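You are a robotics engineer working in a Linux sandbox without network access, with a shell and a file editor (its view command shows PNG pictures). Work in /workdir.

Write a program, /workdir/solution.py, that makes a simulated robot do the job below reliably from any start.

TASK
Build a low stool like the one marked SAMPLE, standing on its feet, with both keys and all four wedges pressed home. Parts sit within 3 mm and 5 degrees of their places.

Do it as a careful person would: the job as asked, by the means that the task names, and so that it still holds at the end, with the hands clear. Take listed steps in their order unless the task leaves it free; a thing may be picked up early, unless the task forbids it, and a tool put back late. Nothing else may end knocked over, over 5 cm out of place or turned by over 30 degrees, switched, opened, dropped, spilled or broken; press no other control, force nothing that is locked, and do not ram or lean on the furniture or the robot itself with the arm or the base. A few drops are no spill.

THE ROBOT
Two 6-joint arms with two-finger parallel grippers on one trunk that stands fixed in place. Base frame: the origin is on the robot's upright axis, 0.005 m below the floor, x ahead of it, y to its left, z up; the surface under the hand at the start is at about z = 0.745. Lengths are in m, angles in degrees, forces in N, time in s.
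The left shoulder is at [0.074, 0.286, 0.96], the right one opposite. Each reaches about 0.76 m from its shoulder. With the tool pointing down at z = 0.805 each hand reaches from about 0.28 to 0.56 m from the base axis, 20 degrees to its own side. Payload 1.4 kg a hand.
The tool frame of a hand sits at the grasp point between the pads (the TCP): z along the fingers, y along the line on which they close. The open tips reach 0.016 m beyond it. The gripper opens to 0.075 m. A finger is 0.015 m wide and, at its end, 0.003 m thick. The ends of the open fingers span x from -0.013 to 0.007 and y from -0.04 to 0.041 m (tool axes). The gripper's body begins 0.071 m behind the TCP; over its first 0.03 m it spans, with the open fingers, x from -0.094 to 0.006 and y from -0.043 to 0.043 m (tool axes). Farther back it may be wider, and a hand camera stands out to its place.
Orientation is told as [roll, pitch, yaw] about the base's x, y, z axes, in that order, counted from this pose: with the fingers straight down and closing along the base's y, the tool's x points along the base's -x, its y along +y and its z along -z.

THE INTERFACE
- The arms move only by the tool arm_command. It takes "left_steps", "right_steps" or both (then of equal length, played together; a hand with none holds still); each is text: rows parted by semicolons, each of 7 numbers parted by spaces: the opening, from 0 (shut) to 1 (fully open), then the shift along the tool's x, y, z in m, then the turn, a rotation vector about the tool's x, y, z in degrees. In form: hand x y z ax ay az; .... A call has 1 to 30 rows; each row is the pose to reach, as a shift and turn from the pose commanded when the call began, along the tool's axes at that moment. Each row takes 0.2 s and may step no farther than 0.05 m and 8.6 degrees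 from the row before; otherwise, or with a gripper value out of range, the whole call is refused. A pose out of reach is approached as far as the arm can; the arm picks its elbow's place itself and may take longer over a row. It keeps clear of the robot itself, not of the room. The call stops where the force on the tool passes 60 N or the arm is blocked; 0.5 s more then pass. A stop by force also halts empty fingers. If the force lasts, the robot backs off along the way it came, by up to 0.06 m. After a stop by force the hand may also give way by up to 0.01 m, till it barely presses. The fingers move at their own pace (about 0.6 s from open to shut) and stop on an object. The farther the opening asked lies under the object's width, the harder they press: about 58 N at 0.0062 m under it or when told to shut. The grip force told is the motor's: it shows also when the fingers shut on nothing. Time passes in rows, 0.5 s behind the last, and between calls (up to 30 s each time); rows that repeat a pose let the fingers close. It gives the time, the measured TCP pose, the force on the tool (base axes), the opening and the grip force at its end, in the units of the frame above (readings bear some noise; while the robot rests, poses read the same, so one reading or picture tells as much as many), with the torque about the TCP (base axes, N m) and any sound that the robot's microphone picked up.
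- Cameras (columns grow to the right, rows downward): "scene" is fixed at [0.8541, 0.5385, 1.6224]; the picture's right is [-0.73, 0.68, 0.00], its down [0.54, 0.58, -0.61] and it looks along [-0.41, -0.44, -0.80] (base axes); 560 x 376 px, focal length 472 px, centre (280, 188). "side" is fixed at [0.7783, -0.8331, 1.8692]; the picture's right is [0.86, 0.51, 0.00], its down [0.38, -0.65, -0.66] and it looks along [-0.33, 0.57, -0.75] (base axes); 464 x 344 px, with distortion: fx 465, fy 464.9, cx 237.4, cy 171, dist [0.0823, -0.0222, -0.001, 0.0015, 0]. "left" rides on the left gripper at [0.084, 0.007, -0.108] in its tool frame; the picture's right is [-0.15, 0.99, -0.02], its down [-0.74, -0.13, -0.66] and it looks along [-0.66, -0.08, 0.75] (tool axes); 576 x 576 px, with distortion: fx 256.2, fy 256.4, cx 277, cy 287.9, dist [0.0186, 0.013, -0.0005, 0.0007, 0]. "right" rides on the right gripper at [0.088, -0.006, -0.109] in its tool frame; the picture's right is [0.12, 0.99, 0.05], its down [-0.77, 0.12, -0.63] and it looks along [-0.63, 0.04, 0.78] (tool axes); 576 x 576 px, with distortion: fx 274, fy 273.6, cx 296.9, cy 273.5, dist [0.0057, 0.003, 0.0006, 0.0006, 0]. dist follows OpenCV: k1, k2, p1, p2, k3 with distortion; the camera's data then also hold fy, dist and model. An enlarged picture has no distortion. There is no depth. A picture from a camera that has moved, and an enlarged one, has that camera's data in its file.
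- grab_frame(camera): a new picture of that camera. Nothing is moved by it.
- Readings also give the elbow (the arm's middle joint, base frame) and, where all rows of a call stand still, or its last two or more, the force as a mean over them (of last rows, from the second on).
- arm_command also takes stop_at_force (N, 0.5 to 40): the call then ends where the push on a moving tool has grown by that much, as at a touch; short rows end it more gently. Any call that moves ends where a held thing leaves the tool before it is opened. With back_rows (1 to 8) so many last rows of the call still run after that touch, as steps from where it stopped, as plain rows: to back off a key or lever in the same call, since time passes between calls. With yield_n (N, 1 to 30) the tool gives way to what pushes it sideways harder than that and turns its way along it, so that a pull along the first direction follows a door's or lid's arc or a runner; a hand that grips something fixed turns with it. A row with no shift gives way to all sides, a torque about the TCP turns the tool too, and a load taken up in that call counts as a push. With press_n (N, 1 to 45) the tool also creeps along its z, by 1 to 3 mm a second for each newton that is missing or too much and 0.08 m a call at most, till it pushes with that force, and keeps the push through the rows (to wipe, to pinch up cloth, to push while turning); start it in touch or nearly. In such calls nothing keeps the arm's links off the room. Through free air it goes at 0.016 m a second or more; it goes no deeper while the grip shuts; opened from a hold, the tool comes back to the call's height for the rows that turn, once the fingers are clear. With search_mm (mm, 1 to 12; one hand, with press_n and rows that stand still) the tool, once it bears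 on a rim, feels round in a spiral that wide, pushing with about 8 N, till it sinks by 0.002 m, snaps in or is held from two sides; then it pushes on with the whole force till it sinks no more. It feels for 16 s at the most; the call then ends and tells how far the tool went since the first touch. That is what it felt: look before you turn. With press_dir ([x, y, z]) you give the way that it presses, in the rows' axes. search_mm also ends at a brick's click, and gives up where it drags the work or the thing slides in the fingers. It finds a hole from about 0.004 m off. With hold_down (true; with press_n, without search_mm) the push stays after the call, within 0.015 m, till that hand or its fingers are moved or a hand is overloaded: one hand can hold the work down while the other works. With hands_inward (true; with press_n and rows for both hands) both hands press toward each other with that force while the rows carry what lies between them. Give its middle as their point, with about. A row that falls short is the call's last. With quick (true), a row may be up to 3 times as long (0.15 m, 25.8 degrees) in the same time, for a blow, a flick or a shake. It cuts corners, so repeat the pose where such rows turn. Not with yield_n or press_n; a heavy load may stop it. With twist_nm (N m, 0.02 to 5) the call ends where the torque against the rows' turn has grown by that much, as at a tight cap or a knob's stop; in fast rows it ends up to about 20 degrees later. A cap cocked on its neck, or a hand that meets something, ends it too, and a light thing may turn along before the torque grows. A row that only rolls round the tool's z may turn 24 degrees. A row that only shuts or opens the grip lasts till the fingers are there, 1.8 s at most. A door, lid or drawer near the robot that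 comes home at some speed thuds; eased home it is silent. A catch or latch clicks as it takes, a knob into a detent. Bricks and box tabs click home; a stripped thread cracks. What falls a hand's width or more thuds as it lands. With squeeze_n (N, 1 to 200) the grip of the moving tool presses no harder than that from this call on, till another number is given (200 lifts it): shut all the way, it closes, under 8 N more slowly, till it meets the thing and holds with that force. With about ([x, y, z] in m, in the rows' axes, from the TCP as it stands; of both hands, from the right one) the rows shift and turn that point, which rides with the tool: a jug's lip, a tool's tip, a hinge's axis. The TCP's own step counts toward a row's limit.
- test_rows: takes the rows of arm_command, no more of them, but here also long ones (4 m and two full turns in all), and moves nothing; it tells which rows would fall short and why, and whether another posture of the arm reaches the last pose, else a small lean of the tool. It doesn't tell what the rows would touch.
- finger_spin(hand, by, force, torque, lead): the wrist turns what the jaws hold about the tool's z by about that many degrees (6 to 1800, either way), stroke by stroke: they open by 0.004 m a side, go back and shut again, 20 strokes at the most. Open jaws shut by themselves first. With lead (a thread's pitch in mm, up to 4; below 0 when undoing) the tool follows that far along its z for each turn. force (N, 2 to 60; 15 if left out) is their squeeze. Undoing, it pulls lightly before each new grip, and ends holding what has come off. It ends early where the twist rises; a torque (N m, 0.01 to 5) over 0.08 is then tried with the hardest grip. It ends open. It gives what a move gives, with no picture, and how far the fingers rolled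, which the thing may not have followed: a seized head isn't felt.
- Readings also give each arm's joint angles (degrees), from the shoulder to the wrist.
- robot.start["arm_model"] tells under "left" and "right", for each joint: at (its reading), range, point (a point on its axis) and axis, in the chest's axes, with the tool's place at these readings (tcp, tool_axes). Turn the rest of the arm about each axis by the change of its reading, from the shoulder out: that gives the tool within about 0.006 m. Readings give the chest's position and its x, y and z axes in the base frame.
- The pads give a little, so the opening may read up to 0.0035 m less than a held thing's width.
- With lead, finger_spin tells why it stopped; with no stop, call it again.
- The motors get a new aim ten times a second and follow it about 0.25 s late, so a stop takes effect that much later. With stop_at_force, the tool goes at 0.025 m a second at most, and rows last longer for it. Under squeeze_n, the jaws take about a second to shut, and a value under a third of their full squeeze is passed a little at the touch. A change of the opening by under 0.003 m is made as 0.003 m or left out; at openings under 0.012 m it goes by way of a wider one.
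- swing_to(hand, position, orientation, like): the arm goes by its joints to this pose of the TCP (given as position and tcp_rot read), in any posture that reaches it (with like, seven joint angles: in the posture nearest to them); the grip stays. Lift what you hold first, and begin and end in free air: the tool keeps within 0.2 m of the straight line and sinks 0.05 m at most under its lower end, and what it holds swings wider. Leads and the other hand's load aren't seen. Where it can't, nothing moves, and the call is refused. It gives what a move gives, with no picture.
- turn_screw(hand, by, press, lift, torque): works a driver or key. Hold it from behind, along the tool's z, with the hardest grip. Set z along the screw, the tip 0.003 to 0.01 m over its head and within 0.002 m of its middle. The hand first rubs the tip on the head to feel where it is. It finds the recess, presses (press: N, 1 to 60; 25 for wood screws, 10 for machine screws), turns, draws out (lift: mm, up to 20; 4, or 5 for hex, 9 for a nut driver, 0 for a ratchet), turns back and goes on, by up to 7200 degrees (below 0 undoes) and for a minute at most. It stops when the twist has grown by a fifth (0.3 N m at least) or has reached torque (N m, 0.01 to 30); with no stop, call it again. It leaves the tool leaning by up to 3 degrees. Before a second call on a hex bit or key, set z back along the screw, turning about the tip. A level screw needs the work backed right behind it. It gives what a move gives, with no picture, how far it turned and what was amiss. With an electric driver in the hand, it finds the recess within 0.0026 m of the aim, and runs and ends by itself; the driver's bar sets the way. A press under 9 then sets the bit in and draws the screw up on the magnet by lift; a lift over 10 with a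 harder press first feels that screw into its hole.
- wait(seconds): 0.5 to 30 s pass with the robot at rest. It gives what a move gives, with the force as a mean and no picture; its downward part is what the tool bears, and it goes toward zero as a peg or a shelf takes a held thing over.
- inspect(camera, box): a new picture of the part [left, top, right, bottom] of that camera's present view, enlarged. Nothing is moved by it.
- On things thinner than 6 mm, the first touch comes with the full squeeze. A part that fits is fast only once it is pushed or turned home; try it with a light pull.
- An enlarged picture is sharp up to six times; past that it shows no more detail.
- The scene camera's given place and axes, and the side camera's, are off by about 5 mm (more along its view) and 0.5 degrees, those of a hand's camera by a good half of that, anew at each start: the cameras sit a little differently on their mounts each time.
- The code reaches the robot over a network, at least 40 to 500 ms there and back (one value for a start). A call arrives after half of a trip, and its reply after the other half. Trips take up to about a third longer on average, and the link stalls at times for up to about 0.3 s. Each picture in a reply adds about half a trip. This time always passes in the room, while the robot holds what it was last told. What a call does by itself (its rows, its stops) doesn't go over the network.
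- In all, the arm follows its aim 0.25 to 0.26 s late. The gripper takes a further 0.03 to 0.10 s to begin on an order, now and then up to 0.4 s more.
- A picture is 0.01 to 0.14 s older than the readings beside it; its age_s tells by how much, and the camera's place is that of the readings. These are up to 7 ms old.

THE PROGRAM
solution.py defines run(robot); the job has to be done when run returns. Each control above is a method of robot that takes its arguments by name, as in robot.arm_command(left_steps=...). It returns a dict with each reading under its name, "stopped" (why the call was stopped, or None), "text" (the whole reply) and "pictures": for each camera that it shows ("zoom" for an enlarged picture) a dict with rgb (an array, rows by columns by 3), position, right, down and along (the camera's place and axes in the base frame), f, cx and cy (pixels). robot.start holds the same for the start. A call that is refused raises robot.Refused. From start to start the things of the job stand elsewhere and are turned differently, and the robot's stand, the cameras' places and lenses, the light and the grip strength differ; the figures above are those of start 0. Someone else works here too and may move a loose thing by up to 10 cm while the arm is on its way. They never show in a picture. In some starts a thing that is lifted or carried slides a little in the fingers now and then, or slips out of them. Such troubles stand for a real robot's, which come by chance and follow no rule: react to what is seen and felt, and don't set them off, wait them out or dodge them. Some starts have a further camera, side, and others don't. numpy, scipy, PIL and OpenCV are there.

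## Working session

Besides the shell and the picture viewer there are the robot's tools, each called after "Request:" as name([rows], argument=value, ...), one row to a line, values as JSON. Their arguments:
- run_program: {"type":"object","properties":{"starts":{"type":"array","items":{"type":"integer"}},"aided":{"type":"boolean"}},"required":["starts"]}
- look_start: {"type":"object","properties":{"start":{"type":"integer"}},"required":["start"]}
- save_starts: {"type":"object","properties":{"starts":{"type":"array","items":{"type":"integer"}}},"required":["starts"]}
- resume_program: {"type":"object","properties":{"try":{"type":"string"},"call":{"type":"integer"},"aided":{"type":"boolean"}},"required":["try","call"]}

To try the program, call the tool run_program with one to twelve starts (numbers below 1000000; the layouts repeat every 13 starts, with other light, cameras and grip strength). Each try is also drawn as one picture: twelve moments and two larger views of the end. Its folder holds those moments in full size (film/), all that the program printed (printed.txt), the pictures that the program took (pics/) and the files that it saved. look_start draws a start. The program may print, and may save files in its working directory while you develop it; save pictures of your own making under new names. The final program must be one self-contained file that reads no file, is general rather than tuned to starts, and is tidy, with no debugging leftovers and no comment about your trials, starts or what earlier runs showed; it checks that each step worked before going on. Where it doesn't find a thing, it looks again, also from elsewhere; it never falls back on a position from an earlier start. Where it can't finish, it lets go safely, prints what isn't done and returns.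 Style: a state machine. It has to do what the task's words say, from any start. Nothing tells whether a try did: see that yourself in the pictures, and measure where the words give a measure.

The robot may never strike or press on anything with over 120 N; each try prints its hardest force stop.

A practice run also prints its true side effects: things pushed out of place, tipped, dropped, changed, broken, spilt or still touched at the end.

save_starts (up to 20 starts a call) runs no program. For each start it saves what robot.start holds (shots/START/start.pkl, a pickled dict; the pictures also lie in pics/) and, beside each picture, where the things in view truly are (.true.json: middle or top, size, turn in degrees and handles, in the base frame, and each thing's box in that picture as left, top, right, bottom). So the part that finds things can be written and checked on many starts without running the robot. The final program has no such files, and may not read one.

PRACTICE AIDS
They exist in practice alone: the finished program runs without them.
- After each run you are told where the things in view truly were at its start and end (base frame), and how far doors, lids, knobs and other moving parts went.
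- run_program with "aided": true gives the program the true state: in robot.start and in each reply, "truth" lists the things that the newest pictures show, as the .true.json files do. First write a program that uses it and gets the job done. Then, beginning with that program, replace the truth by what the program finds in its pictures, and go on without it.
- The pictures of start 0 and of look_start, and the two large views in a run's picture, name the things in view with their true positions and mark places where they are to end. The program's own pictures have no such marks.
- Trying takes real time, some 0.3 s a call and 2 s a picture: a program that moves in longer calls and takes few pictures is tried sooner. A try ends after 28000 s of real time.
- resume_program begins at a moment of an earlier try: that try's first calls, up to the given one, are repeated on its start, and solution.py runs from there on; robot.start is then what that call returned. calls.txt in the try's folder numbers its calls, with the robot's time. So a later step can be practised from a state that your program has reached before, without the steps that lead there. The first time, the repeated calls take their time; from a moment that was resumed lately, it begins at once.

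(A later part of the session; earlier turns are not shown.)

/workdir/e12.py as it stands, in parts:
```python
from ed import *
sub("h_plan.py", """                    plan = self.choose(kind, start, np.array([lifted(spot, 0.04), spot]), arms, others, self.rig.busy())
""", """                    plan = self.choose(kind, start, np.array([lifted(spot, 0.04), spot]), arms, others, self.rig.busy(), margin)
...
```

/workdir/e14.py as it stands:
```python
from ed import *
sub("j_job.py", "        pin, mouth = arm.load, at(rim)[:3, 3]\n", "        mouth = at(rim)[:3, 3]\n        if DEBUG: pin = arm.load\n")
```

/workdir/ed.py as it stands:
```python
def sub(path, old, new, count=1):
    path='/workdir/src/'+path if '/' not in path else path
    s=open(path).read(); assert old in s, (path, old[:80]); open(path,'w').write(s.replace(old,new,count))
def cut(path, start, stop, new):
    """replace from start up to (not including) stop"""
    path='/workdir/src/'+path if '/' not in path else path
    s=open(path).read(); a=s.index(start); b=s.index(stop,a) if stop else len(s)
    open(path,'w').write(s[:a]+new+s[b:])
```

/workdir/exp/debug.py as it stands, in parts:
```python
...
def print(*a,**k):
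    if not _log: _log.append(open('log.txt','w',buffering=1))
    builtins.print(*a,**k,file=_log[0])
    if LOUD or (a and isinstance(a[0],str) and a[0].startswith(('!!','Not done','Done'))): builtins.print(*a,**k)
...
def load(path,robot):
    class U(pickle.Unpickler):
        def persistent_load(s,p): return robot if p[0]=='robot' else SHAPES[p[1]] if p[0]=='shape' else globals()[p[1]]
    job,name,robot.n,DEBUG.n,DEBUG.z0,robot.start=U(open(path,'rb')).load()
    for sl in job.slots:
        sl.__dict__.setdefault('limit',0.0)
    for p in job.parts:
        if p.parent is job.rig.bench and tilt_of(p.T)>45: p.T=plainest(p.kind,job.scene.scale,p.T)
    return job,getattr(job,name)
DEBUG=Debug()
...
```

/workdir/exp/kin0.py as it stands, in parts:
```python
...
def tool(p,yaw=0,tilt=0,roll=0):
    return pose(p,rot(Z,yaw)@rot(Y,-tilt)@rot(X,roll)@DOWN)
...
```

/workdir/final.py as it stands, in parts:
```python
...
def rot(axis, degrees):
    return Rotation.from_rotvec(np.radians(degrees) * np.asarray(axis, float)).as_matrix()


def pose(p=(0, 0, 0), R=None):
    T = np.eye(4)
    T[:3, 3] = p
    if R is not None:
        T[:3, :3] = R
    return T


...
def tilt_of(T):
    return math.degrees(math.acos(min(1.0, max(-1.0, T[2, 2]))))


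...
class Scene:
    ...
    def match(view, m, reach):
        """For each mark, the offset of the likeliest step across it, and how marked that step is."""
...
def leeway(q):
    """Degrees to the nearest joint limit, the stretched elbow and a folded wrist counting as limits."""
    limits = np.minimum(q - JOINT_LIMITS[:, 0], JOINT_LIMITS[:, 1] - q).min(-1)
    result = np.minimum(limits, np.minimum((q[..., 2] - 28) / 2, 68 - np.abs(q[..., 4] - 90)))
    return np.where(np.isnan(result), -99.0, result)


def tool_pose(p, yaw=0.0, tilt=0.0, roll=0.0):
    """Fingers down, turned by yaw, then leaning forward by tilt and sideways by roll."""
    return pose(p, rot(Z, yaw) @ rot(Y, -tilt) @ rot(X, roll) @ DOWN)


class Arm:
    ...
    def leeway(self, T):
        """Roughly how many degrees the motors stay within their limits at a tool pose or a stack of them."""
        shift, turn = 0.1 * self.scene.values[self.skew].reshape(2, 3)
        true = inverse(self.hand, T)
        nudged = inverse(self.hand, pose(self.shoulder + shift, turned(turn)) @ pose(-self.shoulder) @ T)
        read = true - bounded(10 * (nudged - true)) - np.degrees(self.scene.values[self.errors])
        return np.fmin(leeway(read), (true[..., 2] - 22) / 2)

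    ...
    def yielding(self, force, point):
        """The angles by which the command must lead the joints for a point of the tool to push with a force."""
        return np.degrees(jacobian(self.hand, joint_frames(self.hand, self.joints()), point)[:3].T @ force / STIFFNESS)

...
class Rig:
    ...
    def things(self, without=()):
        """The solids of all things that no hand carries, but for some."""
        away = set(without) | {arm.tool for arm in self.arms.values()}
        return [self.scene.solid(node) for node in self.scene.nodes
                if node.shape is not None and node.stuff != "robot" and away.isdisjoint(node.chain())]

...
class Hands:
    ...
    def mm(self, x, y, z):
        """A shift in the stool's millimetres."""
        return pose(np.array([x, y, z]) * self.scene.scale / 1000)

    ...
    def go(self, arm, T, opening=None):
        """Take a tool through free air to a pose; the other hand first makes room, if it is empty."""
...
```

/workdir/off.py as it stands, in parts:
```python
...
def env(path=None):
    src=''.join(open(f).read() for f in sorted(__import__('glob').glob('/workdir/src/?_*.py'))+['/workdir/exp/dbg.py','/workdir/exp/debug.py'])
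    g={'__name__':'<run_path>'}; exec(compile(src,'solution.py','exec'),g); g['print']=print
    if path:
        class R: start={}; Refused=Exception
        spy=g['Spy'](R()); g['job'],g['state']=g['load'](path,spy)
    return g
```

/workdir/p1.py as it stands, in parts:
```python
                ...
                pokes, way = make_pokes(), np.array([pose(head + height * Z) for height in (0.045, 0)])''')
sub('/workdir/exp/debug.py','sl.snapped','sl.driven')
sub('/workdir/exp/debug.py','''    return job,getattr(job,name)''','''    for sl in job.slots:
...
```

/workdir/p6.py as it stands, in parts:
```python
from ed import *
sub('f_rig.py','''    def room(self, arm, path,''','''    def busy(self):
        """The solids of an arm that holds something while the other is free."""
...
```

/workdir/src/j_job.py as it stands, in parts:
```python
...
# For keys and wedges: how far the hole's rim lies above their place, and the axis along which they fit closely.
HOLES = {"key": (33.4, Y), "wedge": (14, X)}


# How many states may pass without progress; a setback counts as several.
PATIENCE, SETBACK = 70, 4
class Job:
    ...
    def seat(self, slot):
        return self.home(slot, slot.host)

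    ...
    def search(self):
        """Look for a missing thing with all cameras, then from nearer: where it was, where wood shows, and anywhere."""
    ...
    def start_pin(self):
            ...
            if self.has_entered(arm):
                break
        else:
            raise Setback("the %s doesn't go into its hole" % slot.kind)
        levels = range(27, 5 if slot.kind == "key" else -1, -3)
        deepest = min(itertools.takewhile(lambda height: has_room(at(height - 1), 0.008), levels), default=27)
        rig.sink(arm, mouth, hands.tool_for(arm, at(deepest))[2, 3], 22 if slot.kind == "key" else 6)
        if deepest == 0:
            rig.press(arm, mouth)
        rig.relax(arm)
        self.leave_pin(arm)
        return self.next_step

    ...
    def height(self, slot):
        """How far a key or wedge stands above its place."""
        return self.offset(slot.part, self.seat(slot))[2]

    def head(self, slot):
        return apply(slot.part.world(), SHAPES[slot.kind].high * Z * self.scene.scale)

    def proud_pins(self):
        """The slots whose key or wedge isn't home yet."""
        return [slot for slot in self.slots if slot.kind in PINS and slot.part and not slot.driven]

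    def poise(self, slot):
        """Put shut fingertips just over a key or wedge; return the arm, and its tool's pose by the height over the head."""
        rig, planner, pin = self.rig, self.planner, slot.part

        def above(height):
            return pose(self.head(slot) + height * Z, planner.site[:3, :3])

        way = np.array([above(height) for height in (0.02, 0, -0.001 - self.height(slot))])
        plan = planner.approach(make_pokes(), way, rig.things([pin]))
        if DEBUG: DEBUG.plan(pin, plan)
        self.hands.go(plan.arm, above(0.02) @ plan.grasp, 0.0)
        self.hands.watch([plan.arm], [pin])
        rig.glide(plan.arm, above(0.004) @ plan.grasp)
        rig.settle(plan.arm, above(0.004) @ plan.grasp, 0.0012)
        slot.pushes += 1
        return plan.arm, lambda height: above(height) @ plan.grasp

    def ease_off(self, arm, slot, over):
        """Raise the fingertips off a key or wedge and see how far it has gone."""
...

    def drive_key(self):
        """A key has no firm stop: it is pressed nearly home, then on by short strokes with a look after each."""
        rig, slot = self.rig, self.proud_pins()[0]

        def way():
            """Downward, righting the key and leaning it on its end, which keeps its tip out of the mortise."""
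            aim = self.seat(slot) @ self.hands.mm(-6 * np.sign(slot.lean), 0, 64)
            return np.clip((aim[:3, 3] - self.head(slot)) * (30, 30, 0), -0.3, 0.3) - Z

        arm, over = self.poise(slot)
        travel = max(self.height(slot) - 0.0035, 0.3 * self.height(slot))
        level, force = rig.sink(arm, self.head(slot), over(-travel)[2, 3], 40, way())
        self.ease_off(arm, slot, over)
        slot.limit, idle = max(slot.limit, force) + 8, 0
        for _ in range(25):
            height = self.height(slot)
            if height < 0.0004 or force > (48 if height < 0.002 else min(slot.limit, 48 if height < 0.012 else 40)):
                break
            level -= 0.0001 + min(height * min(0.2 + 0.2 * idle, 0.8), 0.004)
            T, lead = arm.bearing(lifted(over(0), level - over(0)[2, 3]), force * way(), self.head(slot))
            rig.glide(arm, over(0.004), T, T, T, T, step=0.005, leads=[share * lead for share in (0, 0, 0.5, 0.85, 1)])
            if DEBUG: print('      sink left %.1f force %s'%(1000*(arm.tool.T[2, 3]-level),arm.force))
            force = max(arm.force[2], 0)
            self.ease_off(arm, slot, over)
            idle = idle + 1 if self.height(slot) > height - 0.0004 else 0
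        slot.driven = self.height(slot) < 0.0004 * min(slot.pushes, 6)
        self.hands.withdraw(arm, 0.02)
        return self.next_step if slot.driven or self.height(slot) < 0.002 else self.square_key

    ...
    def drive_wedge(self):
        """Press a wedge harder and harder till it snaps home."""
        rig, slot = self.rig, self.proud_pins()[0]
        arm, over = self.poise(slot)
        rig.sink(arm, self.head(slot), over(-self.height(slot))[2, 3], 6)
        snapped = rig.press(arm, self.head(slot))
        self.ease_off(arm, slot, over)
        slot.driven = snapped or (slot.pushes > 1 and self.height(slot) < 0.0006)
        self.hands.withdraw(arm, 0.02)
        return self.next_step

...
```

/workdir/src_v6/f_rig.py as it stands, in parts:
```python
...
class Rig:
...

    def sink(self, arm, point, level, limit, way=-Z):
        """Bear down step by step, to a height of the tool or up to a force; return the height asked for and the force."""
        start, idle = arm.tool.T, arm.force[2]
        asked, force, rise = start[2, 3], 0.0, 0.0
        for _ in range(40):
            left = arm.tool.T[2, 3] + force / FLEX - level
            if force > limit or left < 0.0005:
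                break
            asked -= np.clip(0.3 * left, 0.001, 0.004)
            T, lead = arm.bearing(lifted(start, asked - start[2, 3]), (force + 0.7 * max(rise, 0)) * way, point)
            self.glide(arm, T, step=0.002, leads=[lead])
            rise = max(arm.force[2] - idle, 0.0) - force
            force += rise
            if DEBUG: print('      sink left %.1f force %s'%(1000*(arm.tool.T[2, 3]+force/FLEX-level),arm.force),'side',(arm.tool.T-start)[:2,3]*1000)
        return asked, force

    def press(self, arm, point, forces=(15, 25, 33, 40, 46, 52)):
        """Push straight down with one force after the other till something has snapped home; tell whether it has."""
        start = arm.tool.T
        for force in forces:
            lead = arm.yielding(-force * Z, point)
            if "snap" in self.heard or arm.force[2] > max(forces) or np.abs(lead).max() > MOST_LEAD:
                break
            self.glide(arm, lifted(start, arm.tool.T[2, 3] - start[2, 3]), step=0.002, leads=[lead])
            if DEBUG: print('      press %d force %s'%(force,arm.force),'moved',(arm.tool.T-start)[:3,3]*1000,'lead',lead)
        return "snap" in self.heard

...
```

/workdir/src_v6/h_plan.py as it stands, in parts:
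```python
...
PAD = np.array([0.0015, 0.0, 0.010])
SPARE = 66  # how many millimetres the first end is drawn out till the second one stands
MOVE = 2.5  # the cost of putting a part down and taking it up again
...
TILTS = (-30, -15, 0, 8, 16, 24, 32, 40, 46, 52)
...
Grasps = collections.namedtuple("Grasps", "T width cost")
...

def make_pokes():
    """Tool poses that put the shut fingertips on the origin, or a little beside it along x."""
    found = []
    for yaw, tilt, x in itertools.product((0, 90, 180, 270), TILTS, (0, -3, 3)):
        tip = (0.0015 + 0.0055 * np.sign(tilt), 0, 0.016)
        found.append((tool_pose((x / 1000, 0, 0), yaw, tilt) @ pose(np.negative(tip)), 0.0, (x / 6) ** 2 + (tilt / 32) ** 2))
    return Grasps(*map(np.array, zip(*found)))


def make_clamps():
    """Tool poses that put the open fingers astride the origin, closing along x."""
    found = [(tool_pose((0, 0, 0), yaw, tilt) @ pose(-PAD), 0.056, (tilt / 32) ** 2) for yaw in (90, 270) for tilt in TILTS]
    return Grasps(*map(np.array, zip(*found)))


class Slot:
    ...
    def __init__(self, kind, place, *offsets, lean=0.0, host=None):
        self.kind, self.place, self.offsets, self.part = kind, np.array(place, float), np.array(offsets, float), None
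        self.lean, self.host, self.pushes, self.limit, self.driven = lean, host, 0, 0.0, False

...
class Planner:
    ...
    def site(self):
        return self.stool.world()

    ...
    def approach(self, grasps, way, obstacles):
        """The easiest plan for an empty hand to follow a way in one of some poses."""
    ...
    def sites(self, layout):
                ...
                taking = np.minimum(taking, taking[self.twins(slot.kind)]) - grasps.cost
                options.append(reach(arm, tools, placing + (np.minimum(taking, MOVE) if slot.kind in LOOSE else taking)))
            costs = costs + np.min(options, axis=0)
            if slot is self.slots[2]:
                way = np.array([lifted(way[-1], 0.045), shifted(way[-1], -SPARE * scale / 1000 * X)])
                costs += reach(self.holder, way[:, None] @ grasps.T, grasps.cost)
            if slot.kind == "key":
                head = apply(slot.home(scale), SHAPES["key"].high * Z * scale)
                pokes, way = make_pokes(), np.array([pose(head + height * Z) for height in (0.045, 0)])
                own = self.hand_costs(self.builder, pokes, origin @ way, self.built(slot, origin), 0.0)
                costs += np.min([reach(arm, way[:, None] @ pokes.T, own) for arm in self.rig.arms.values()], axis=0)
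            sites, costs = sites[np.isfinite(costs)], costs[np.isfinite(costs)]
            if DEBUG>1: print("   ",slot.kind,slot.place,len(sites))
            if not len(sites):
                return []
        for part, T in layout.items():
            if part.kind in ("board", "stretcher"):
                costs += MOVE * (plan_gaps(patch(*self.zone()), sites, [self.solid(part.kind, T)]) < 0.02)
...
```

```bash
cd /workdir && sed -n 95,261p src/e_arm.py; grep -n "def tool_pose" -A6 src/*.py
```

```text
def tool_pose(p, yaw=0.0, tilt=0.0, roll=0.0):
    """Fingers down, turned by yaw, then leaning forward by tilt and sideways by roll."""
    return pose(p, rot(Z, yaw) @ rot(Y, -tilt) @ rot(X, roll) @ DOWN)


class Arm:
    """One arm: where it truly is, learnt from its camera, and commands that allow for its friction."""

    def __init__(self, robot, scene, hand):
        self.scene, self.hand, self.side = scene, hand, 1 if hand == "left" else -1
        self.shoulder = JOINT_PLACES[0] * (1, -self.side, 1)
        self.errors = scene.reserve(np.radians([0.5, 0.35, 0.4, 2.5, 1.7, 2.5]))
        self.wander = scene.reserve(np.radians(WANDER[0]))
        self.skew = scene.reserve(scene.spread((2, 2, 1.5), (0.15, 0.35, 0.15)))
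        scene.values[[self.skew[4], self.errors[1]]] = np.radians([-0.9, 0.35])
        # The joints may be off by degrees, yet in mid-reach the fingertips are off by millimetres only.
        usual = tool_pose((0.42, 0.3 * self.side, 0.85))
        scene.tie(self.skew[:3], self.errors, -jacobian(hand, joint_frames(hand, inverse(hand, usual)), usual[:3, 3])[:3])
        self.tool = scene.add(Node(hand + " tool", None, np.eye(4)))
        self.tool.slot = np.r_[self.errors, self.wander, self.skew]
        self.mount = inv(self.read_pose(robot.start)) @ camera_pose(robot.start["pictures"][hand])
        self.camera = scene.add(Node(hand, self.tool, self.mount), 3.0, 0.35)
        self.palm = scene.add(Node(hand + " palm", self.tool, np.eye(4), palm_shape(self.mount), "robot"))
        self.fingers = [scene.add(Node(hand + " finger", self.tool, np.eye(4), finger_shape(side), "robot"))
                        for side in (1, -1)]
        self.links = [scene.add(Node(hand + " link", None, np.eye(4), shape, "robot")) for shape in link_shapes()]
        self.q = np.delete(np.array(robot.start[hand + "_joint angles"], float), 2)
        self.lean, self.lead = np.zeros(6), np.zeros(6)
        self.aim = self.q.copy()
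        self.grip, self.width, self.force = 1.0, FULL_OPENING, np.zeros(3)
        self.load, self.gripped, self.fumbles = None, 0.0, 0
        self.source = self.way_out = None
        self.sense(robot.start)

    def read_pose(self, reply):
        turn = Rotation.from_euler("xyz", reply[self.hand + "_tcp_rot"], degrees=True).as_matrix()
        return pose(reply[self.hand + "_position"], turn @ DOWN)

    def sense(self, reply):
        self.width = reply[self.hand + "_width"]
        self.force = np.array(reply.get(self.hand + "_mean force", reply[self.hand + "_ft_force"]), float)
        q = inverse(self.hand, self.read_pose(reply))
        listed = np.delete(np.array(reply[self.hand + "_joint angles"], float), 2)
        self.locate(q if np.abs(q - listed).max() < 0.5 else listed)

    def sense_picture(self, data):
        """A hand's picture carries a newer reading of that hand."""
        q = inverse(self.hand, camera_pose(data) @ inv(self.mount))
        if np.abs(q - self.q).max() < 3:
            self.locate(q)

    def locate(self, q):
        """Pose the arm's nodes from read joint angles; what has moved is known less well."""
        scene = self.scene
        keep = np.exp(-np.abs(q - self.q) / 3.0 - 0.02)
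        scene.values = scene.values.copy()
        scene.values[self.wander] *= keep
        scene.cov[self.wander, :] *= keep[:, None]
        scene.cov[:, self.wander] *= keep
        scene.cov[self.wander, self.wander] += (1 - keep ** 2) * np.radians(WANDER[int(self.load is not None)]) ** 2
        self.q = q
        frames = joint_frames(self.hand, self.joints())
        T = self.tool.T = frames[-1]
        local = np.kron(np.eye(2), T[:3, :3].T) @ jacobian(self.hand, frames, T[:3, 3])
        nudged = self.skewing(joint_frames(self.hand, q), 1e-5 * np.eye(7, 6))
        self.tool.basis = np.hstack([local, local, local @ np.radians(nudged[:6] - nudged[6]).T / 1e-5])
        for link, frame in zip(self.links, frames[1:4]):
            link.T = frame
        gap = self.width if self.load is None else self.gripped
        for finger, side in zip(self.fingers, (1, -1)):
            finger.T = pose((0, side * gap / 2, 0))

    def skewing(self, frames, nudges=0.0):
        """The angles by which the joints are off through the shift and turn of the whole workspace."""
        point, twist = frames[-1, :3, 3], np.eye(6)
        twist[:3, 3:] = np.cross(np.eye(3), point - self.shoulder).T
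        effect = np.linalg.lstsq(jacobian(self.hand, frames, point), twist, rcond=None)[0]
        return bounded(np.degrees((self.scene.values[self.skew] + nudges) @ effect.T))

    def error(self, q):
        """True joint angles less read ones, at some read ones."""
        values, frames = self.scene.values, joint_frames(self.hand, q)
        steady = np.degrees(values[self.errors] + values[self.wander]) - BACKLASH * self.lean
        return steady + sag(self.hand, frames) + self.skewing(frames)

    def joints(self):
        return self.q + self.error(self.q)

    def reading(self, true):
        """What the motors would read at some true joint angles."""
        q = true
        for _ in range(12):
            miss = true - q - self.error(q)
            q = q + 0.85 * miss
            if np.abs(miss).max() < 0.01:
                break
        return q

    def leeway(self, T):
        """Roughly how many degrees the motors stay within their limits at a tool pose or a stack of them."""
        shift, turn = 0.1 * self.scene.values[self.skew].reshape(2, 3)
        true = inverse(self.hand, T)
        nudged = inverse(self.hand, pose(self.shoulder + shift, turned(turn)) @ pose(-self.shoulder) @ T)
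        read = true - bounded(10 * (nudged - true)) - np.degrees(self.scene.values[self.errors])
        return np.fmin(leeway(read), (true[..., 2] - 22) / 2)

    def strain(self, T, least=2.5):
        """A cost for tool poses that grows toward the arm's limits and is infinite within some degrees of them."""
        room = self.leeway(T)
        return np.where(room > least, 30 / np.maximum(room + 1, 1) ** 1.5, np.inf)

    def trim(self, gain=1.0):
        """At rest in free air: correct the reckoned command by the reading."""
        self.aim = self.aim + gain * (self.q + FRICTION * self.lean - self.aim)

    def yielding(self, force, point):
        """The angles by which the command must lead the joints for a point of the tool to push with a force."""
        return np.degrees(jacobian(self.hand, joint_frames(self.hand, self.joints()), point)[:3].T @ force / STIFFNESS)

    def bearing(self, T, force, point):
        """The pose and lead with which a point of the tool yields to a force upward only, from a pose."""
        lead = self.yielding(force, point)
        return lifted(T, -jacobian(self.hand, joint_frames(self.hand, self.joints()), point)[2] @ np.radians(lead)), lead

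    def hand_bodies(self, tools, opening):
        """The hand's solids at a stack of tool poses, each with the extra room that it should get."""
        for finger, side in zip(self.fingers, (1, -1)):
            yield Solid(finger.shape, 1.0, tools @ pose((0, side * opening / 2, 0))), 0.0
        yield Solid(self.palm.shape, 1.0, tools), 0.003

    def bodies(self, path, opening, carried=()):
        """The same for the whole arm and its load along a path of joint angles."""
        frames = np.array([joint_frames(self.hand, q) for q in path])
        yield from self.hand_bodies(frames[:, -1], opening)
        for shape, size, T in carried:
            yield Solid(shape, size, frames[:, -1] @ T), 0.0
        for index, link in enumerate(self.links):
            yield Solid(link.shape, 1.0, frames[:, index + 1]), 0.008

    def solids(self, q, opening):
        return [Solid(shape, size, T[0]) for (shape, size, T), _ in self.bodies([q], opening)]

    def rows(self, path, leads=()):
        """Rows that take the true joints along a path, the command leading them by some angles."""
        last, at = self.aim, self.joints()
        rows = []
        for q, self.lead in itertools.zip_longest(path, leads, fillvalue=np.zeros(6)):
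            self.lean = np.clip(self.lean + (q - at) / (0.25 * FRICTION), -1, 1)
            at = q
            aim = self.reading(q) + FRICTION * self.lean + self.lead
            aim = np.clip(aim, JOINT_LIMITS[:, 0] + 0.3, JOINT_LIMITS[:, 1] - 0.3)
            rows += [(step, self.lean) for step in self._steps(last, aim)]
            last = aim
        return rows

    def _steps(self, start, goal):
        """Joint angles from start to goal, close enough together for a row each."""
        for count in itertools.count(int(np.abs(goal - start).max() / 9.0) + 1):
            steps = np.linspace(start, goal, count + 1)
            tools = [forward(self.hand, q) for q in steps]
            if all(distance(A, B) < 0.045 and angle_between(A, B) < 7.8 for A, B in zip(tools, tools[1:])):
                return steps[1:]

    def text(self, rows):
        origin = inv(forward(self.hand, self.aim))
        steps = [origin @ forward(self.hand, aim) for aim, _ in rows]
        return "; ".join(" ".join("%.6f" % v for v in (self.grip, *T[:3, 3], *np.degrees(rotvec(T)))) for T in steps)
src/e_arm.py:95:def tool_pose(p, yaw=0.0, tilt=0.0, roll=0.0):
src/e_arm.py-96-    """Fingers down, turned by yaw, then leaning forward by tilt and sideways by roll."""
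src/e_arm.py-97-    return pose(p, rot(Z, yaw) @ rot(Y, -tilt) @ rot(X, roll) @ DOWN)
src/e_arm.py-98-
src/e_arm.py-99-
src/e_arm.py-100-class Arm:
src/e_arm.py-101-    """One arm: where it truly is, learnt from its camera, and commands that allow for its friction."""
```

```bash
cd /workdir
cat > e15.py <<'EOF'
from ed import *
sub("h_plan.py", '''def make_clamps():
''', '''def make_gauges(side, depth):
    """Tool poses that put one fingertip by the origin and the other one higher by a depth, back along x from a side."""
    pokes, span = make_pokes((90, 270)), 0.025
    spread = math.hypot(span, depth)
    roll = pose(0.0025 * side * X, rot(Y, side * math.degrees(math.atan2(depth, span)))) @ pose(-side * spread / 2 * X)
    return Grasps(roll @ pokes.T, pokes.width + spread - FINGERTIP, pokes.cost)


def make_clamps():
''')
cut("h_plan.py", 'def make_pokes():', '\n\ndef make_gauges', '''def make_pokes(yaws=(0, 90, 180, 270), axis=X):
    """Tool poses that put the shut fingertips on the origin, or a little beside it along an axis."""
    found = []
    for yaw, tilt, aside in itertools.product(yaws, TILTS, (0, -3, 3)):
        tip = (0.0015 + 0.0055 * np.sign(tilt), 0, 0.016)
        T = tool_pose(aside / 1000 * axis, yaw, tilt) @ pose(np.negative(tip))
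        found.append((T, 0.0, (aside / 6) ** 2 + (tilt / 32) ** 2))
    return Grasps(*map(np.array, zip(*found)))
''')
sub("h_plan.py", "make_pokes((90, 270)), 0.025", "make_pokes((90, 270), Y / 2), 0.025")
sub("h_plan.py", "SPARE = 66 ", "FINGERTIP = 0.0026  # its thickness\nSPARE = 66 ")
EOF
python3 e15.py; cat ed.py; grep -n "def make_pokes" -A22 src/h_plan.py
cat > t63.py <<'EOF'
import off,numpy as np,sys,time,re
for d in sys.argv[1:]:
    L=open('runs/%s/log.txt'%d).read().split('\n')
    calls=[]; last=None; prev=None
    for l in L:
        m=re.match(r'STATE (\w+) call (\d+)',l)
        if m:
            if m[1]=='next_step': last=int(m[2])
            else:
                if m[1]=='drive_key' and prev=='start_pin': calls.append(last)
                prev=m[1]
    out=d
    for c in calls:
        g=off.env('runs/%s/state_%03d.pkl'%(d,c)); globals().update({k:v for k,v in g.items() if not k.startswith('__')})
        job=g['job']; rig=job.rig; pl=job.planner; slot=job.proud_pins()[0]; side=np.sign(slot.lean)
        way=np.array([pose(job.head(slot)+h*Z,pl.site[:3,:3]) for h in (0.02,0,0.004-job.height(slot))])
        G=make_gauges(side,0.011*job.scene.scale)
        try:
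            p=pl.approach(G,way,rig.things([slot.part])); i=np.abs(G.T-p.grasp).sum((1,2)).argmin()
            out+=' | %d %s tilt %d aside %d total %.0f leeway %.0f'%(c,p.arm.hand,TILTS[i//3%len(TILTS)],i%3,180-tilt_of(p.grasp),p.arm.leeway(way@p.grasp).min())
        except Setback: out+=' | %d NONE'%c
    print(out)
EOF
python3 t63.py $(cd runs; ls -d 047_*)
```

```text
def sub(path, old, new, count=1):
    path='/workdir/src/'+path if '/' not in path else path
    s=open(path).read(); assert old in s, (path, old[:80]); open(path,'w').write(s.replace(old,new,count))
def cut(path, start, stop, new):
    """replace from start up to (not including) stop"""
    path='/workdir/src/'+path if '/' not in path else path
    s=open(path).read(); a=s.index(start); b=s.index(stop,a) if stop else len(s)
    open(path,'w').write(s[:a]+new+s[b:])
72:def make_pokes(yaws=(0, 90, 180, 270), axis=X):
73-    """Tool poses that put the shut fingertips on the origin, or a little beside it along an axis."""
74-    found = []
75-    for yaw, tilt, aside in itertools.product(yaws, TILTS, (0, -3, 3)):
76-        tip = (0.0015 + 0.0055 * np.sign(tilt), 0, 0.016)
77-        T = tool_pose(aside / 1000 * axis, yaw, tilt) @ pose(np.negative(tip))
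78-        found.append((T, 0.0, (aside / 6) ** 2 + (tilt / 32) ** 2))
79-    return Grasps(*map(np.array, zip(*found)))
80-
81-
82-def make_gauges(side, depth):
83-    """Tool poses that put one fingertip by the origin and the other one higher by a depth, back along x from a side."""
84-    pokes, span = make_pokes((90, 270), Y / 2), 0.025
85-    spread = math.hypot(span, depth)
86-    roll = pose(0.0025 * side * X, rot(Y, side * math.degrees(math.atan2(depth, span)))) @ pose(-side * spread / 2 * X)
87-    return Grasps(roll @ pokes.T, pokes.width + spread - FINGERTIP, pokes.cost)
88-
89-
90-def make_clamps():
91-    """Tool poses that put the open fingers astride the origin, closing along x."""
92-    found = [(tool_pose((0, 0, 0), yaw, tilt) @ pose(-PAD), 0.056, (tilt / 32) ** 2) for yaw in (90, 270) for tilt in TILTS]
93-    return Grasps(*map(np.array, zip(*found)))
94-
047_start26 | 282 left tilt 16 aside 0 total 28 leeway 36 | 379 right tilt 16 aside 1 total 28 leeway 43
047_start27 | 298 left tilt 16 aside 0 total 27 leeway 26 | 442 right tilt 16 aside 0 total 27 leeway 37
047_start28 | 403 left tilt 16 aside 0 total 27 leeway 38 | 512 right tilt 16 aside 1 total 27 leeway 27
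047_start29 | 313 left tilt 16 aside 1 total 28 leeway 44 | 417 right tilt 16 aside 0 total 28 leeway 44
047_start30 | 324 left tilt 16 aside 0 total 27 leeway 40 | 413 right tilt 16 aside 0 total 27 leeway 19
047_start31 | 296 left tilt 16 aside 0 total 27 leeway 34 | 382 right tilt 16 aside 1 total 27 leeway 44
047_start32 | 295 left tilt 16 aside 1 total 28 leeway 28 | 409 right tilt 16 aside 1 total 28 leeway 46
047_start33 | 299 left tilt 16 aside 1 total 28 leeway 32 | 456 right tilt 24 aside 0 total 33 leeway 28
047_start35 | 281 left tilt 16 aside 0 total 27 leeway 31 | 375 right tilt 16 aside 1 total 27 leeway 33
047_start36 | 270 left tilt 16 aside 1 total 27 leeway 41 | 350 right tilt 16 aside 1 total 27 leeway 29
047_start37
047_start38 | 285 left tilt 16 aside 1 total 28 leeway 29 | 370 right tilt 16 aside 1 total 28 leeway 34
```

```bash
cd /workdir && cat > e16.py <<'EOF'
from ed import *
cut("j_job.py", "    def poise(self, slot):", "        if DEBUG: DEBUG.plan(pin, plan)", '''    def poise(self, slot, pokes):
        """Put a fingertip just over a key or wedge; return the arm, and its tool's pose by the height over the head."""
        rig, planner, pin = self.rig, self.planner, slot.part

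        def above(height):
            return pose(self.head(slot) + height * Z, planner.site[:3, :3])

        way = np.array([above(height) for height in (0.02, 0.004, 0.005 - self.height(slot))])
        plan = planner.approach(pokes, way, rig.things([pin]))
''')
sub("j_job.py", "self.hands.go(plan.arm, above(0.02) @ plan.grasp, 0.0)", "self.hands.go(plan.arm, above(0.02) @ plan.grasp, plan.opening)")
cut("j_job.py", "    def drive_key(self):", "        slot.driven = self.height(slot) < 0.0004 * min", '''    def drive_key(self):
        """A key has no firm stop: one fingertip presses it till the other, held higher, lands on top of the end.

        The push rights the key and leans it on that end, which keeps its tip out of the mortise."""
        rig, slot = self.rig, self.proud_pins()[0]
        arm, over = self.poise(slot, make_gauges(np.sign(slot.lean), self.scene.scale))
        aim = self.seat(slot) @ self.hands.mm(-6 * np.sign(slot.lean), 0, 64)
        way = np.clip((aim[:3, 3] - self.head(slot)) * (30, 30, 0), -0.3, 0.3) - Z
        force = rig.sink(arm, self.head(slot), over(0.0035 - self.height(slot))[2, 3], 40, way)
        slot.force = min(max(slot.force, force) + 9, 48)
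        rig.press(arm, self.head(slot) + (arm.tool.T - over(0))[:3, 3], slot.force - np.array([6, 3, 0]), way)
        self.ease_off(arm, slot, over)
''')
sub("j_job.py", "arm, over = self.poise(slot)\n        rig.sink(arm, self.head(slot), over(-self", "arm, over = self.poise(slot, make_pokes())\n        rig.sink(arm, self.head(slot), over(-self")
sub("h_plan.py", "self.pushes, self.limit, self.driven", "self.pushes, self.force, self.driven")
cut("h_plan.py", "def make_gauges", "    spread =", '''def make_gauges(side, scale):
    """Tool poses that put one fingertip on the origin, as on a key that is home, and the other on top of that side's end."""
    pokes, span, depth = make_pokes((90, 270), Y / 2), 0.026 * scale, 0.0114 * scale
''')
sub("h_plan.py", """                pokes, way = make_pokes(), np.array([pose(head + height * Z) for height in (0.045, 0)])
""", """                pokes, way = make_gauges(np.sign(slot.lean), scale), np.array([pose(head + height * Z) for height in (0.045, 0.005)])
""")
cut("f_rig.py", "    def sink(self", "        start, idle", '''    def sink(self, arm, point, level, limit, way=-Z):
        """Bear down step by step, to a height of the tool or up to a force; return the force at the end."""
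''')
sub("f_rig.py", "        return asked, force\n", "        return force\n")
sub("f_rig.py", '''forces=(15, 25, 33, 40, 46, 52)):
        """Push straight down with one force after the other till something has snapped home; tell whether it has."""''',
'''forces, way=-Z):
        """Push down with one force after the other, or till something has snapped home; tell whether it has."""''')
sub("f_rig.py", "lead = arm.yielding(-force * Z, point)", "lead = arm.yielding(force * way, point)")
sub("j_job.py", "rig.press(arm, mouth)", "rig.press(arm, mouth, WEDGE_FORCES)")
sub("j_job.py", "rig.press(arm, self.head(slot))", "rig.press(arm, self.head(slot), WEDGE_FORCES)")
sub("j_job.py", '''"wedge": (14, X)}


''', '''"wedge": (14, X)}
WEDGE_FORCES = 15, 25, 33, 40, 46, 52
''')
sub("/workdir/exp/debug.py", "setdefault('limit',0.0)", "setdefault('force',0.0)")
EOF
python3 e16.py; cat exp/stopkeys.py; ./mkd.sh "runs/047_start27/state_298.pkl runs/047_start27/state_442.pkl runs/047_start26/state_282.pkl runs/047_start35/state_281.pkl runs/047_start33/state_299.pkl" exp/stopkeys.py; python3 lint.py
```

```text
_ns=Job.fetch_part
def fetch_part(self):
    if self.next_slot().kind=='board':
        print('!! keys',[round(1000*self.height(s),1) for s in self.slots[5:7]]); return None
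    return _ns(self)
Job.fetch_part=fetch_part
unused var fit {'cams'}
```

Request:
resume_program(try="047_start27", call=298, aided=true)

```text
start 27: the program ran to its end; ended at 838 s after 341 calls; force stops 0; side effects: none; picture: runs/058_start27/film.png
truly, at the start (base frame, m): stool stretcher middle [0.504, -0.264, 0.759], turned -7.0 degrees; stool end middle [0.541, -0.368, 0.812], turned -95.0 degrees; stool foot middle [0.591, -0.017, 0.75], turned 129.0 degrees; seat board middle [0.538, 0.144, 0.747], turned 3.0 degrees; tusk key middle [0.407, -0.385, 0.772], turned -95.0 degrees; stool end middle [0.534, -0.443, 0.812], turned -95.0 degrees; stool foot middle [0.631, 0.421, 0.75], turned 98.0 degrees; seat board middle [0.588, 0.245, 0.747], turned 165.0 degrees; tusk key middle [0.402, -0.441, 0.772], turned -95.0 degrees; tenon wedge middle [0.36, -0.336, 0.763], turned -95.0 degrees; tenon wedge middle [0.356, -0.381, 0.763], turned -95.0 degrees; tenon wedge middle [0.351, -0.426, 0.763], turned -95.0 degrees; tenon wedge middle [0.347, -0.471, 0.763], turned -95.0 degrees
truly, at the end (base frame, m): stool stretcher middle [0.436, -0.096, 0.811], turned 93.0 degrees; stool end middle [0.432, -0.006, 0.814], turned -87.0 degrees; stool foot middle [0.44, -0.186, 0.75], turned 93.0 degrees; seat board middle [0.538, 0.144, 0.747], turned 3.0 degrees; tusk key middle [0.431, 0.01, 0.823], turned 93.0 degrees; stool end middle [0.44, -0.186, 0.814], turned -87.0 degrees; stool foot middle [0.432, -0.007, 0.75], turned 93.0 degrees; seat board middle [0.588, 0.245, 0.747], turned 165.0 degrees; tusk key middle [0.443, -0.202, 0.842], turned -87.0 degrees; tenon wedge middle [0.36, -0.336, 0.763], turned -95.0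 degrees; tenon wedge middle [0.356, -0.381, 0.763], turned -95.0 degrees; tenon wedge middle [0.351, -0.426, 0.763], turned -95.0 degrees; tenon wedge middle [0.347, -0.471, 0.763], turned -95.0 degrees
!! [518] the key isn't where it should be ['drive_key', 'ease_off', 'examine'] []
!! lost key [522]
!! found key moved 41 turned 13 up [-7.8 -5.4 99.5] low 67 [589]
!! [591] no key can be brought to its place ['shift_part'] []
!! [597] no key can be brought to its place ['shift_part'] []
!! [603] no key can be brought to its place ['shift_part'] []
!! [609] no key can be brought to its place ['shift_part'] []
!! [615] no key can be brought to its place ['shift_part'] []
!! [621] no key can be brought to its place ['shift_part'] []
!! [627] no key can be brought to its place ['shift_part'] []
!! [633] no key can be brought to its place ['shift_part'] []
Not done; not built in: key, board, board, wedge, wedge, wedge, wedge.
```

```bash
cd /workdir && grep -v "STATE next_step" runs/058_start27/log.txt | awk '/search/{exit} {print}' | cut -c1-150 | sed 's/  */ /g' | awk '/drive_key/{on=1} /STATE (fetch|start_pin|close)/{on=0} on' | head -120
```

```text
STATE drive_key call 300 real 296 cpu 4 scale 0.943 floor 740.3
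 PLAN key left at [ 6.8 3.6 12. ] close x tilt 15 to [428.9 -4.6 861. ] -91
 look 81 [303] L key 0.77/16 e[-0.8 0. 2.8] z73.0 t3 l:chi2/0.4mm low: 
 sink left 15.1 force [0.4 0.6 3.3] side [-0.3 0.4]
 sink left 14.5 force [-4. 2.8 4. ] side [0.1 0.7]
 sink left 14.7 force [-3. 3.2 8.1] side [ 1.5 -3.2]
 sink left 13.7 force [-0.5 1.5 6.3] side [ 1.3 -3.4]
 sink left 13.0 force [-0.3 2.2 16. ] side [ 4. -4.7]
 sink left 11.0 force [-0.9 1.5 7.4] side [ 3.3 -3.1]
 sink left 8.0 force [ 0.6 3.6 17.7] side [ 4. -6.4]
 sink left 5.7 force [-0.7 0.5 7.3] side [ 1.6 -2.5]
 sink left 0.9 force [-1.9 2.9 15. ] side [ 2.3 -4.8]
 sink left -0.7 force [-1.1 0.6 5.7] side [ 0.4 -1.5]
 press 9 force [ 0.2 -0.1 5.9] moved [ 0.1 -1.2 0.4] lead [ 0.1 0.6 0.4 0.9 0.6 -0.2]
 press 12 force [ 1.8 -0.6 10.8] moved [ 0.4 -1. 0.2] lead [ 0.1 0.9 0.5 1.1 0.7 -0.2]
 press 15 force [-3.2 2.5 10.4] moved [-0.3 -1.5 -0.4] lead [ 0.2 1.1 0.6 1.4 0.9 -0.3]
 stirred
 look 82 [331] LLRcs key 0.98/107 e[-0.9 -0.4 2.3] z59.0 t4 l:chi2/1.0mm r:chi1/0.5mm low: 
 pin [-0.4 0. 4. ] [-0.8 0.3 0.5]
STATE square_key call 332 real 338 cpu 6 scale 0.943 floor 740.4
 PLAN end right at [0. 0. 0.] close x tilt 16 to [429.4 -19.9 853.6] -91
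 look 83 [335] R end 0.86/70 e[-0.7 -0.4 1.9] z6.0 t0 r:chi2/1.1mm low: 
 look 84 [345] RLRcs key 1.00/95 e[-0.3 0.5 2.2] z59.0 t4 | end 0.93/621 e[-0.1 -0.5 1.9] z6.0 t0 l:chi0/0.2mm r:chi2/0.7mm low: 
 pin [-0.2 -0.2 4. ] [-1.2 0.3 0.3]
 look 85 [347] cs low: 
STATE drive_key call 347 real 359 cpu 8 scale 0.943 floor 740.4
 PLAN key left at [ 6.8 2.1 12. ] close x tilt 15 to [430.3 -9.8 861.4] -91
 look 86 [350] L key 0.96/14 e[-0.3 0.5 2.3] z59.0 t4 l:chi5/1.4mm low: 
 sink left 2.9 force [0.3 0.5 1.2] side [0.5 0.1]
 sink left 3.2 force [ 1.9 -0.9 -1.1] side [-0.5 1.5]
 sink left 1.5 force [0.7 0.5 2.7] side [-0.4 0.6]
 sink left 1.4 force [ 2.4 -1.2 -1.5] side [-3.4 1.6]
 sink left 1.4 force [-2. 1.6 3.7] side [-1.1 0.6]
 sink left 0.8 force [-0.7 1.5 -0.9] side [-3.6 3.5]
 sink left -2.2 force [ 1.1 -0.2 2.5] side [-1.7 0.4]
 press 18 force [-1.9 2.8 12.2] moved [-1.9 -3.5 -4. ] lead [ 0.2 1.3 0.8 2.7 1.2 -0.5]
 press 21 force [ 0.7 1.9 15.5] moved [-2.6 -3.7 -4.8] lead [ 0.2 1.5 0.9 3.2 1.4 -0.5]
 press 24 force [-0.5 4.7 16.4] moved [-2.6 -3.4 -5.9] lead [ 0.3 1.7 1.1 3.7 1.6 -0.6]
 stirred
 look 87 [374] LLcs key 0.92/117 e[-0.8 -0.2 1.9] z60.0 t1 l:chi3/1.6mm low: 
 pin [ 0.6 -0.3 3.8] [-1.2 2.6 0.5]
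STATE square_key call 375 real 394 cpu 10 scale 0.943 floor 740.5
 PLAN end right at [0. 0. 0.] close x tilt 16 to [433.3 -30.6 854.1] -92
 look 88 [378] R end 0.93/67 e[-0.9 0. 2.2] z6.0 t2 r:chi4/1.7mm low: 
 look 89 [389] RLRcs key 0.99/96 e[-1. -0.3 2. ] z60.0 t1 | end 0.92/638 e[-0.1 0.1 2.3] z6.0 t2 l:chi2/0.6mm r:chi1/0.2mm low: 
 pin [-1.2 -0.4 3.9] [-1.5 2.3 0.4]
 look 90 [391] cs low: 
STATE drive_key call 391 real 414 cpu 12 scale 0.943 floor 740.4
 PLAN key left at [ 6.8 2.1 12. ] close x tilt 15 to [434.7 -21.8 862.2] -92
 look 91 [394] L key 0.88/13 e[-0.9 -0.3 2. ] z60.0 t1 l:chi1/0.6mm low: 
 sink left 3.2 force [-0.2 0. 1.8] side [0.3 0. ]
 sink left 2.6 force [-2.4 1.7 0.6] side [ 0.3 -0. ]
 sink left 1.4 force [-0.8 0.5 0.7] side [0.4 0.2]
 sink left 1.4 force [ 2.6 -1. 3.5] side [ 0. -0.4]
 sink left 1.0 force [ 4.1 -2.6 1. ] side [ 0. -0.2]
 sink left 0.8 force [-2.6 2.8 6.1] side [-0.3 -0.8]
 sink left 0.8 force [ 0.7 -0.8 -0.4] side [-0.9 1. ]
 sink left 0.7 force [-0.9 1.8 7.5] side [ 0.4 -1.5]
 sink left -0.1 force [-1. 1. 0.4] side [-3.2 2.6]
 press 27 force [ 0.7 1.9 17.6] moved [-3.3 3.4 -7.9] lead [ 0.3 2. 1.2 4.1 1.9 -0.7]
 press 30 force [-0.3 4.6 24.8] moved [ -5.6 -1.3 -13.3] lead [ 0.3 2.2 1.4 4.6 2.2 -0.8]
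 press 33 force [-3.2 7.4 30.1] moved [ -5.6 -4.3 -18. ] lead [ 0.3 2.4 1.5 5.1 2.6 -0.9]
 stirred
 look 92 [420] LLRcs key 0.64/67 e[-0.2 0.4 0.9] z54.0 t3 l:chi2/1.1mm r:chi1/0.4mm low: 
 pin [-1.6 -0.7 -2.6] [-0.9 2.1 0.1]
 look 93 [423] cs low: 
STATE drive_key call 489 real 557 cpu 23 scale 0.943 floor 740.4
 PLAN key right at [-6.8 3.6 12. ] close x tilt 15 to [ 425.2 -243.6 861.4] -93
 look 105 [491] R key 0.93/20 e[-0.4 -0.4 2.7] z81.0 t4 r:chi2/0.5mm low: 
 sink left 22.5 force [ 0.5 -0.5 2.8] side [-0.7 0.1]
 sink left 22.5 force [-2. -1.2 6.9] side [-1. 1.1]
 sink left 22.1 force [-1.9 -2.1 13. ] side [-1.2 1.2]
 sink left 21.6 force [ 1.1 -1.6 12.5] side [-1.4 1. ]
 sink left 21.8 force [-2. -4.8 22.8] side [2.1 3.6]
 sink left 20.7 force [ 1.4 -2.2 17. ] side [1.1 3.5]
 sink left 17.5 force [-2.3 -4.3 26.5] side [-0.6 4.5]
 sink left 18.1 force [-0.3 -4.3 25.3] side [-0.5 4.1]
 sink left 15.0 force [-2.5 -5.1 32.2] side [2.5 5.5]
 sink left 13.4 force [-0.2 -4.3 26.1] side [2. 6.4]
 sink left 14.0 force [-3.3 -5.6 36.1] side [ 5.1 10.6]
 sink left 12.3 force [-0.3 -3.6 30.2] side [ 3.9 12.3]
 sink left 12.9 force [-2.6 -6.9 40.5] side [ 6.6 17.4]
 sink left 11.1 force [ 1.8 -3.8 33.8] side [ 6.1 18.8]
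 sink left 11.4 force [-0.3 -5.8 43.5] side [ 7.8 23.7]
 press 42 force [-3. -6.8 38.4] moved [1.1 4.7 0.5] lead [ 0.5 2.3 1.7 3.4 6.1 -1.8]
 press 45 force [-0.1 -6.6 30.7] moved [ 1.7 7.7 -0.1] lead [ 0.5 2.5 1.8 3.7 6.7 -1.9]
 press 48 force [-0.3 -2.6 31.4] moved [ 1.7 8.9 -0.6] lead [ 0.6 2.7 1.9 3.9 6.9 -2. ]
 MOVED key in stool 0.06->0.27/134 [0. 0. 0.] [-0. -0. 0.] shoved
 look 106 [518] RLRcs key 0.27/103 e[-17.3 -38.5 -3.2] z73.0 t4 l:chi0/0.1mm r:chi3/0.7mm low: board:0.37/32 stretcher:0.08/298 foot:0.04/53 foot
Setback in drive_key: the key isn't where it should be
!! [518] the key isn't where it should be ['drive_key', 'ease_off', 'examine'] []
STATE recover call 518 real 699 cpu 26 scale 0.943 floor 740.4
!! lost key [522]
 look 107 [524] cs low: 
```

```bash
cd /workdir && cp src_v6/*.py src/ && sed -i "s/setdefault('force',0.0)/setdefault('limit',0.0)/" exp/debug.py
cat > t64.py <<'EOF'
import glob,re,numpy as np
seqs=[]
for f in sorted(glob.glob('runs/04[3-7]_*/log.txt')):
    on=False
    for l in open(f):
        if l.startswith('STATE'):
            on='drive_key' in l
            if on: seqs.append([f[5:-8],[],[]]); F=0
        m=re.search(r'sink left (\S+) force \[(.*?)\]',l)
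        if on and m: F=float(m[2].split()[2])
        m=re.match(r'   pin \[(.*?)\] \[(.*?)\]',l)
        if on and m: seqs[-1][1].append(float(m[1].split()[2])); seqs[-1][2].append(F)
seqs=[s for s in seqs if s[1]]
fin=np.array([s[1][-1] for s in seqs]); print(len(seqs),'final',np.sort(fin).round(1).tolist())
print('after coarse',np.sort([s[1][0] for s in seqs]).round(1).tolist())
for s in sorted(seqs,key=lambda s:s[1][-1])[:12]: print(s)
j=np.concatenate([-np.diff(s[1])[np.array(s[1][:-1])<5] for s in seqs]); print(len(j),np.percentile(j,[10,25,50,75,90,95,99,100]))
j1=np.array([s[1][0]-s[1][1] for s in seqs if len(s[1])>1 and s[1][0]<6]); print('first',len(j1),np.percentile(j1,[10,25,50,75,90,95,99,100]))
j2=np.concatenate([-np.diff(s[1][1:])[np.array(s[1][1:-1])<5] for s in seqs if len(s[1])>2]); print('later',len(j2),np.percentile(j2,[10,25,50,75,90,95,99,100]))
EOF
python3 t64.py
```

```text
63 final [-2.6, -2.2, -1.7, -1.7, -1.6, -1.5, -1.3, -1.3, -1.2, -1.0, -0.8, -0.7, -0.7, -0.7, -0.5, -0.5, -0.5, -0.5, -0.5, -0.5, -0.5, -0.4, -0.4, -0.4, -0.4, -0.3, -0.2, -0.2, -0.2, -0.2, -0.1, 0.0, 0.0, -0.0, 0.0, 0.1, 0.2, 0.2, 0.2, 0.2, 0.3, 0.3, 0.3, 0.3, 0.3, 0.4, 0.4, 1.1, 1.6, 2.0, 2.3, 2.4, 2.7, 2.9, 3.1, 3.7, 6.6, 6.9, 10.0, 10.9, 11.0, 20.9, 23.0]
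after coarse [-2.6, -0.4, -0.2, 0.2, 0.3, 0.3, 1.2, 1.4, 1.4, 1.6, 1.7, 1.9, 2.2, 2.3, 2.4, 2.4, 2.4, 2.4, 2.6, 2.6, 2.6, 2.7, 2.7, 2.8, 2.9, 2.9, 2.9, 3.0, 3.0, 3.0, 3.1, 3.1, 3.1, 3.2, 3.3, 3.3, 3.4, 3.5, 3.5, 3.5, 3.6, 3.6, 3.6, 3.7, 3.7, 3.8, 4.2, 4.2, 4.3, 4.4, 4.7, 5.5, 6.3, 6.9, 7.1, 7.2, 9.0, 9.9, 10.0, 10.9, 11.0, 20.9, 23.0]
['043_start23', [-2.6], [19.6]]
['043_start20', [6.3, 5.0, 0.9, -2.2], [26.2, 26.7, 26.5, 27.2]]
['043_start18', [3.8, 3.8, 3.2, 1.6, 1.0, 0.4, -1.7], [-1.1, 8.0, 10.1, 10.8, 11.0, 11.4, 11.6]]
['046_start5', [4.3, 2.7, 0.6, 0.5, -1.7], [4.0, 3.2, 4.2, 2.0, 5.9]]
['043_start17', [5.5, 2.8, 1.5, 0.9, -1.6], [28.6, 27.7, 29.9, 31.6, 29.7]]
['043_start18', [3.3, 0.5, 0.5, -1.5], [9.9, 10.5, 7.9, 9.8]]
['043_start25', [2.4, 2.1, 2.0, 0.5, -1.3], [9.4, 11.4, 10.6, 8.4, 11.7]]
['047_start30', [3.3, 2.2, 1.0, -1.3], [3.5, 4.1, 3.7, 5.0]]
['047_start36', [2.9, 2.9, 1.3, 1.2, -1.2], [5.5, 3.8, 7.2, 4.4, 5.6]]
['043_start14', [2.4, 1.1, 1.0, -1.0], [13.6, 11.2, 9.5, 12.6]]
['043_start14', [2.3, -0.8], [11.0, 12.9]]
['047_start28', [2.9, 0.9, 0.9, -0.7], [3.9, 3.1, 2.2, 4.0]]
210 [-0.     0.     0.1    1.275  2.     2.455  3.564  4.7  ]
first 46 [0.    0.3   1.4   2.2   2.95  3.5   4.295 4.7  ]
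later 165 [0.    0.    0.1   1.    1.6   1.98  2.436 3.1  ]
```

```bash
cd /workdir && cat > t65.py <<'EOF'
import numpy as np
r=np.random.default_rng(0)
def sim(coarse,up,a,b,c,cap,stop=0.4,N=40000,sig=1.0):
    res=[];ns=[]
    for _ in range(N):
        L=coarse-0.3+r.normal()*1.4   # mean key height at the commanded level
        h=L+sig*r.standard_t(10)-0.3; L+=up-0.5; idle=0
        for k in range(25):
            m=h+r.normal()*0.12
            if m<stop: break
            L-=a+min(m*min(b+c*idle,cap),4)
            n=min(h,L+sig*r.standard_t(10)); idle=idle+1 if n>h-0.4 else 0; h=n
        res.append(h); ns.append(k)
    res=np.array(res); print((coarse,up,a,b,c,cap,stop),'P(<-3) %.2f%% P(<-2) %.1f%% mean %.2f strokes %.1f max %d'%(100*np.mean(res<-3),100*np.mean(res<-2),res.mean(),np.mean(ns),np.percentile(ns,99.9)))
sim(3.5,0,.1,.2,.2,.8)
sim(5,1,.1,.2,.2,.8)
sim(5,1,.05,.2,.1,.4)
sim(5,1,.05,.2,.05,.5)
sim(5,1,.0,.2,.04,.8)
sim(5,1,.0,.15,.04,.8)
sim(5,1,.0,.2,.04,.8,0.6)
EOF
python3 t65.py
```

```text
(3.5, 0, 0.1, 0.2, 0.2, 0.8, 0.4) P(<-3) 1.03% P(<-2) 5.2% mean -0.48 strokes 3.2 max 9
(5, 1, 0.1, 0.2, 0.2, 0.8, 0.4) P(<-3) 1.13% P(<-2) 5.2% mean -0.48 strokes 5.1 max 11
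(5, 1, 0.05, 0.2, 0.1, 0.4, 0.4) P(<-3) 0.60% P(<-2) 3.3% mean -0.35 strokes 6.1 max 14
(5, 1, 0.05, 0.2, 0.05, 0.5, 0.4) P(<-3) 0.56% P(<-2) 3.0% mean -0.32 strokes 6.6 max 14
(5, 1, 0.0, 0.2, 0.04, 0.8, 0.4) P(<-3) 0.50% P(<-2) 2.8% mean -0.29 strokes 7.2 max 16
(5, 1, 0.0, 0.15, 0.04, 0.8, 0.4) P(<-3) 0.42% P(<-2) 2.6% mean -0.26 strokes 8.6 max 18
(5, 1, 0.0, 0.2, 0.04, 0.8, 0.6) P(<-3) 0.39% P(<-2) 2.2% mean -0.12 strokes 6.6 max 14
```

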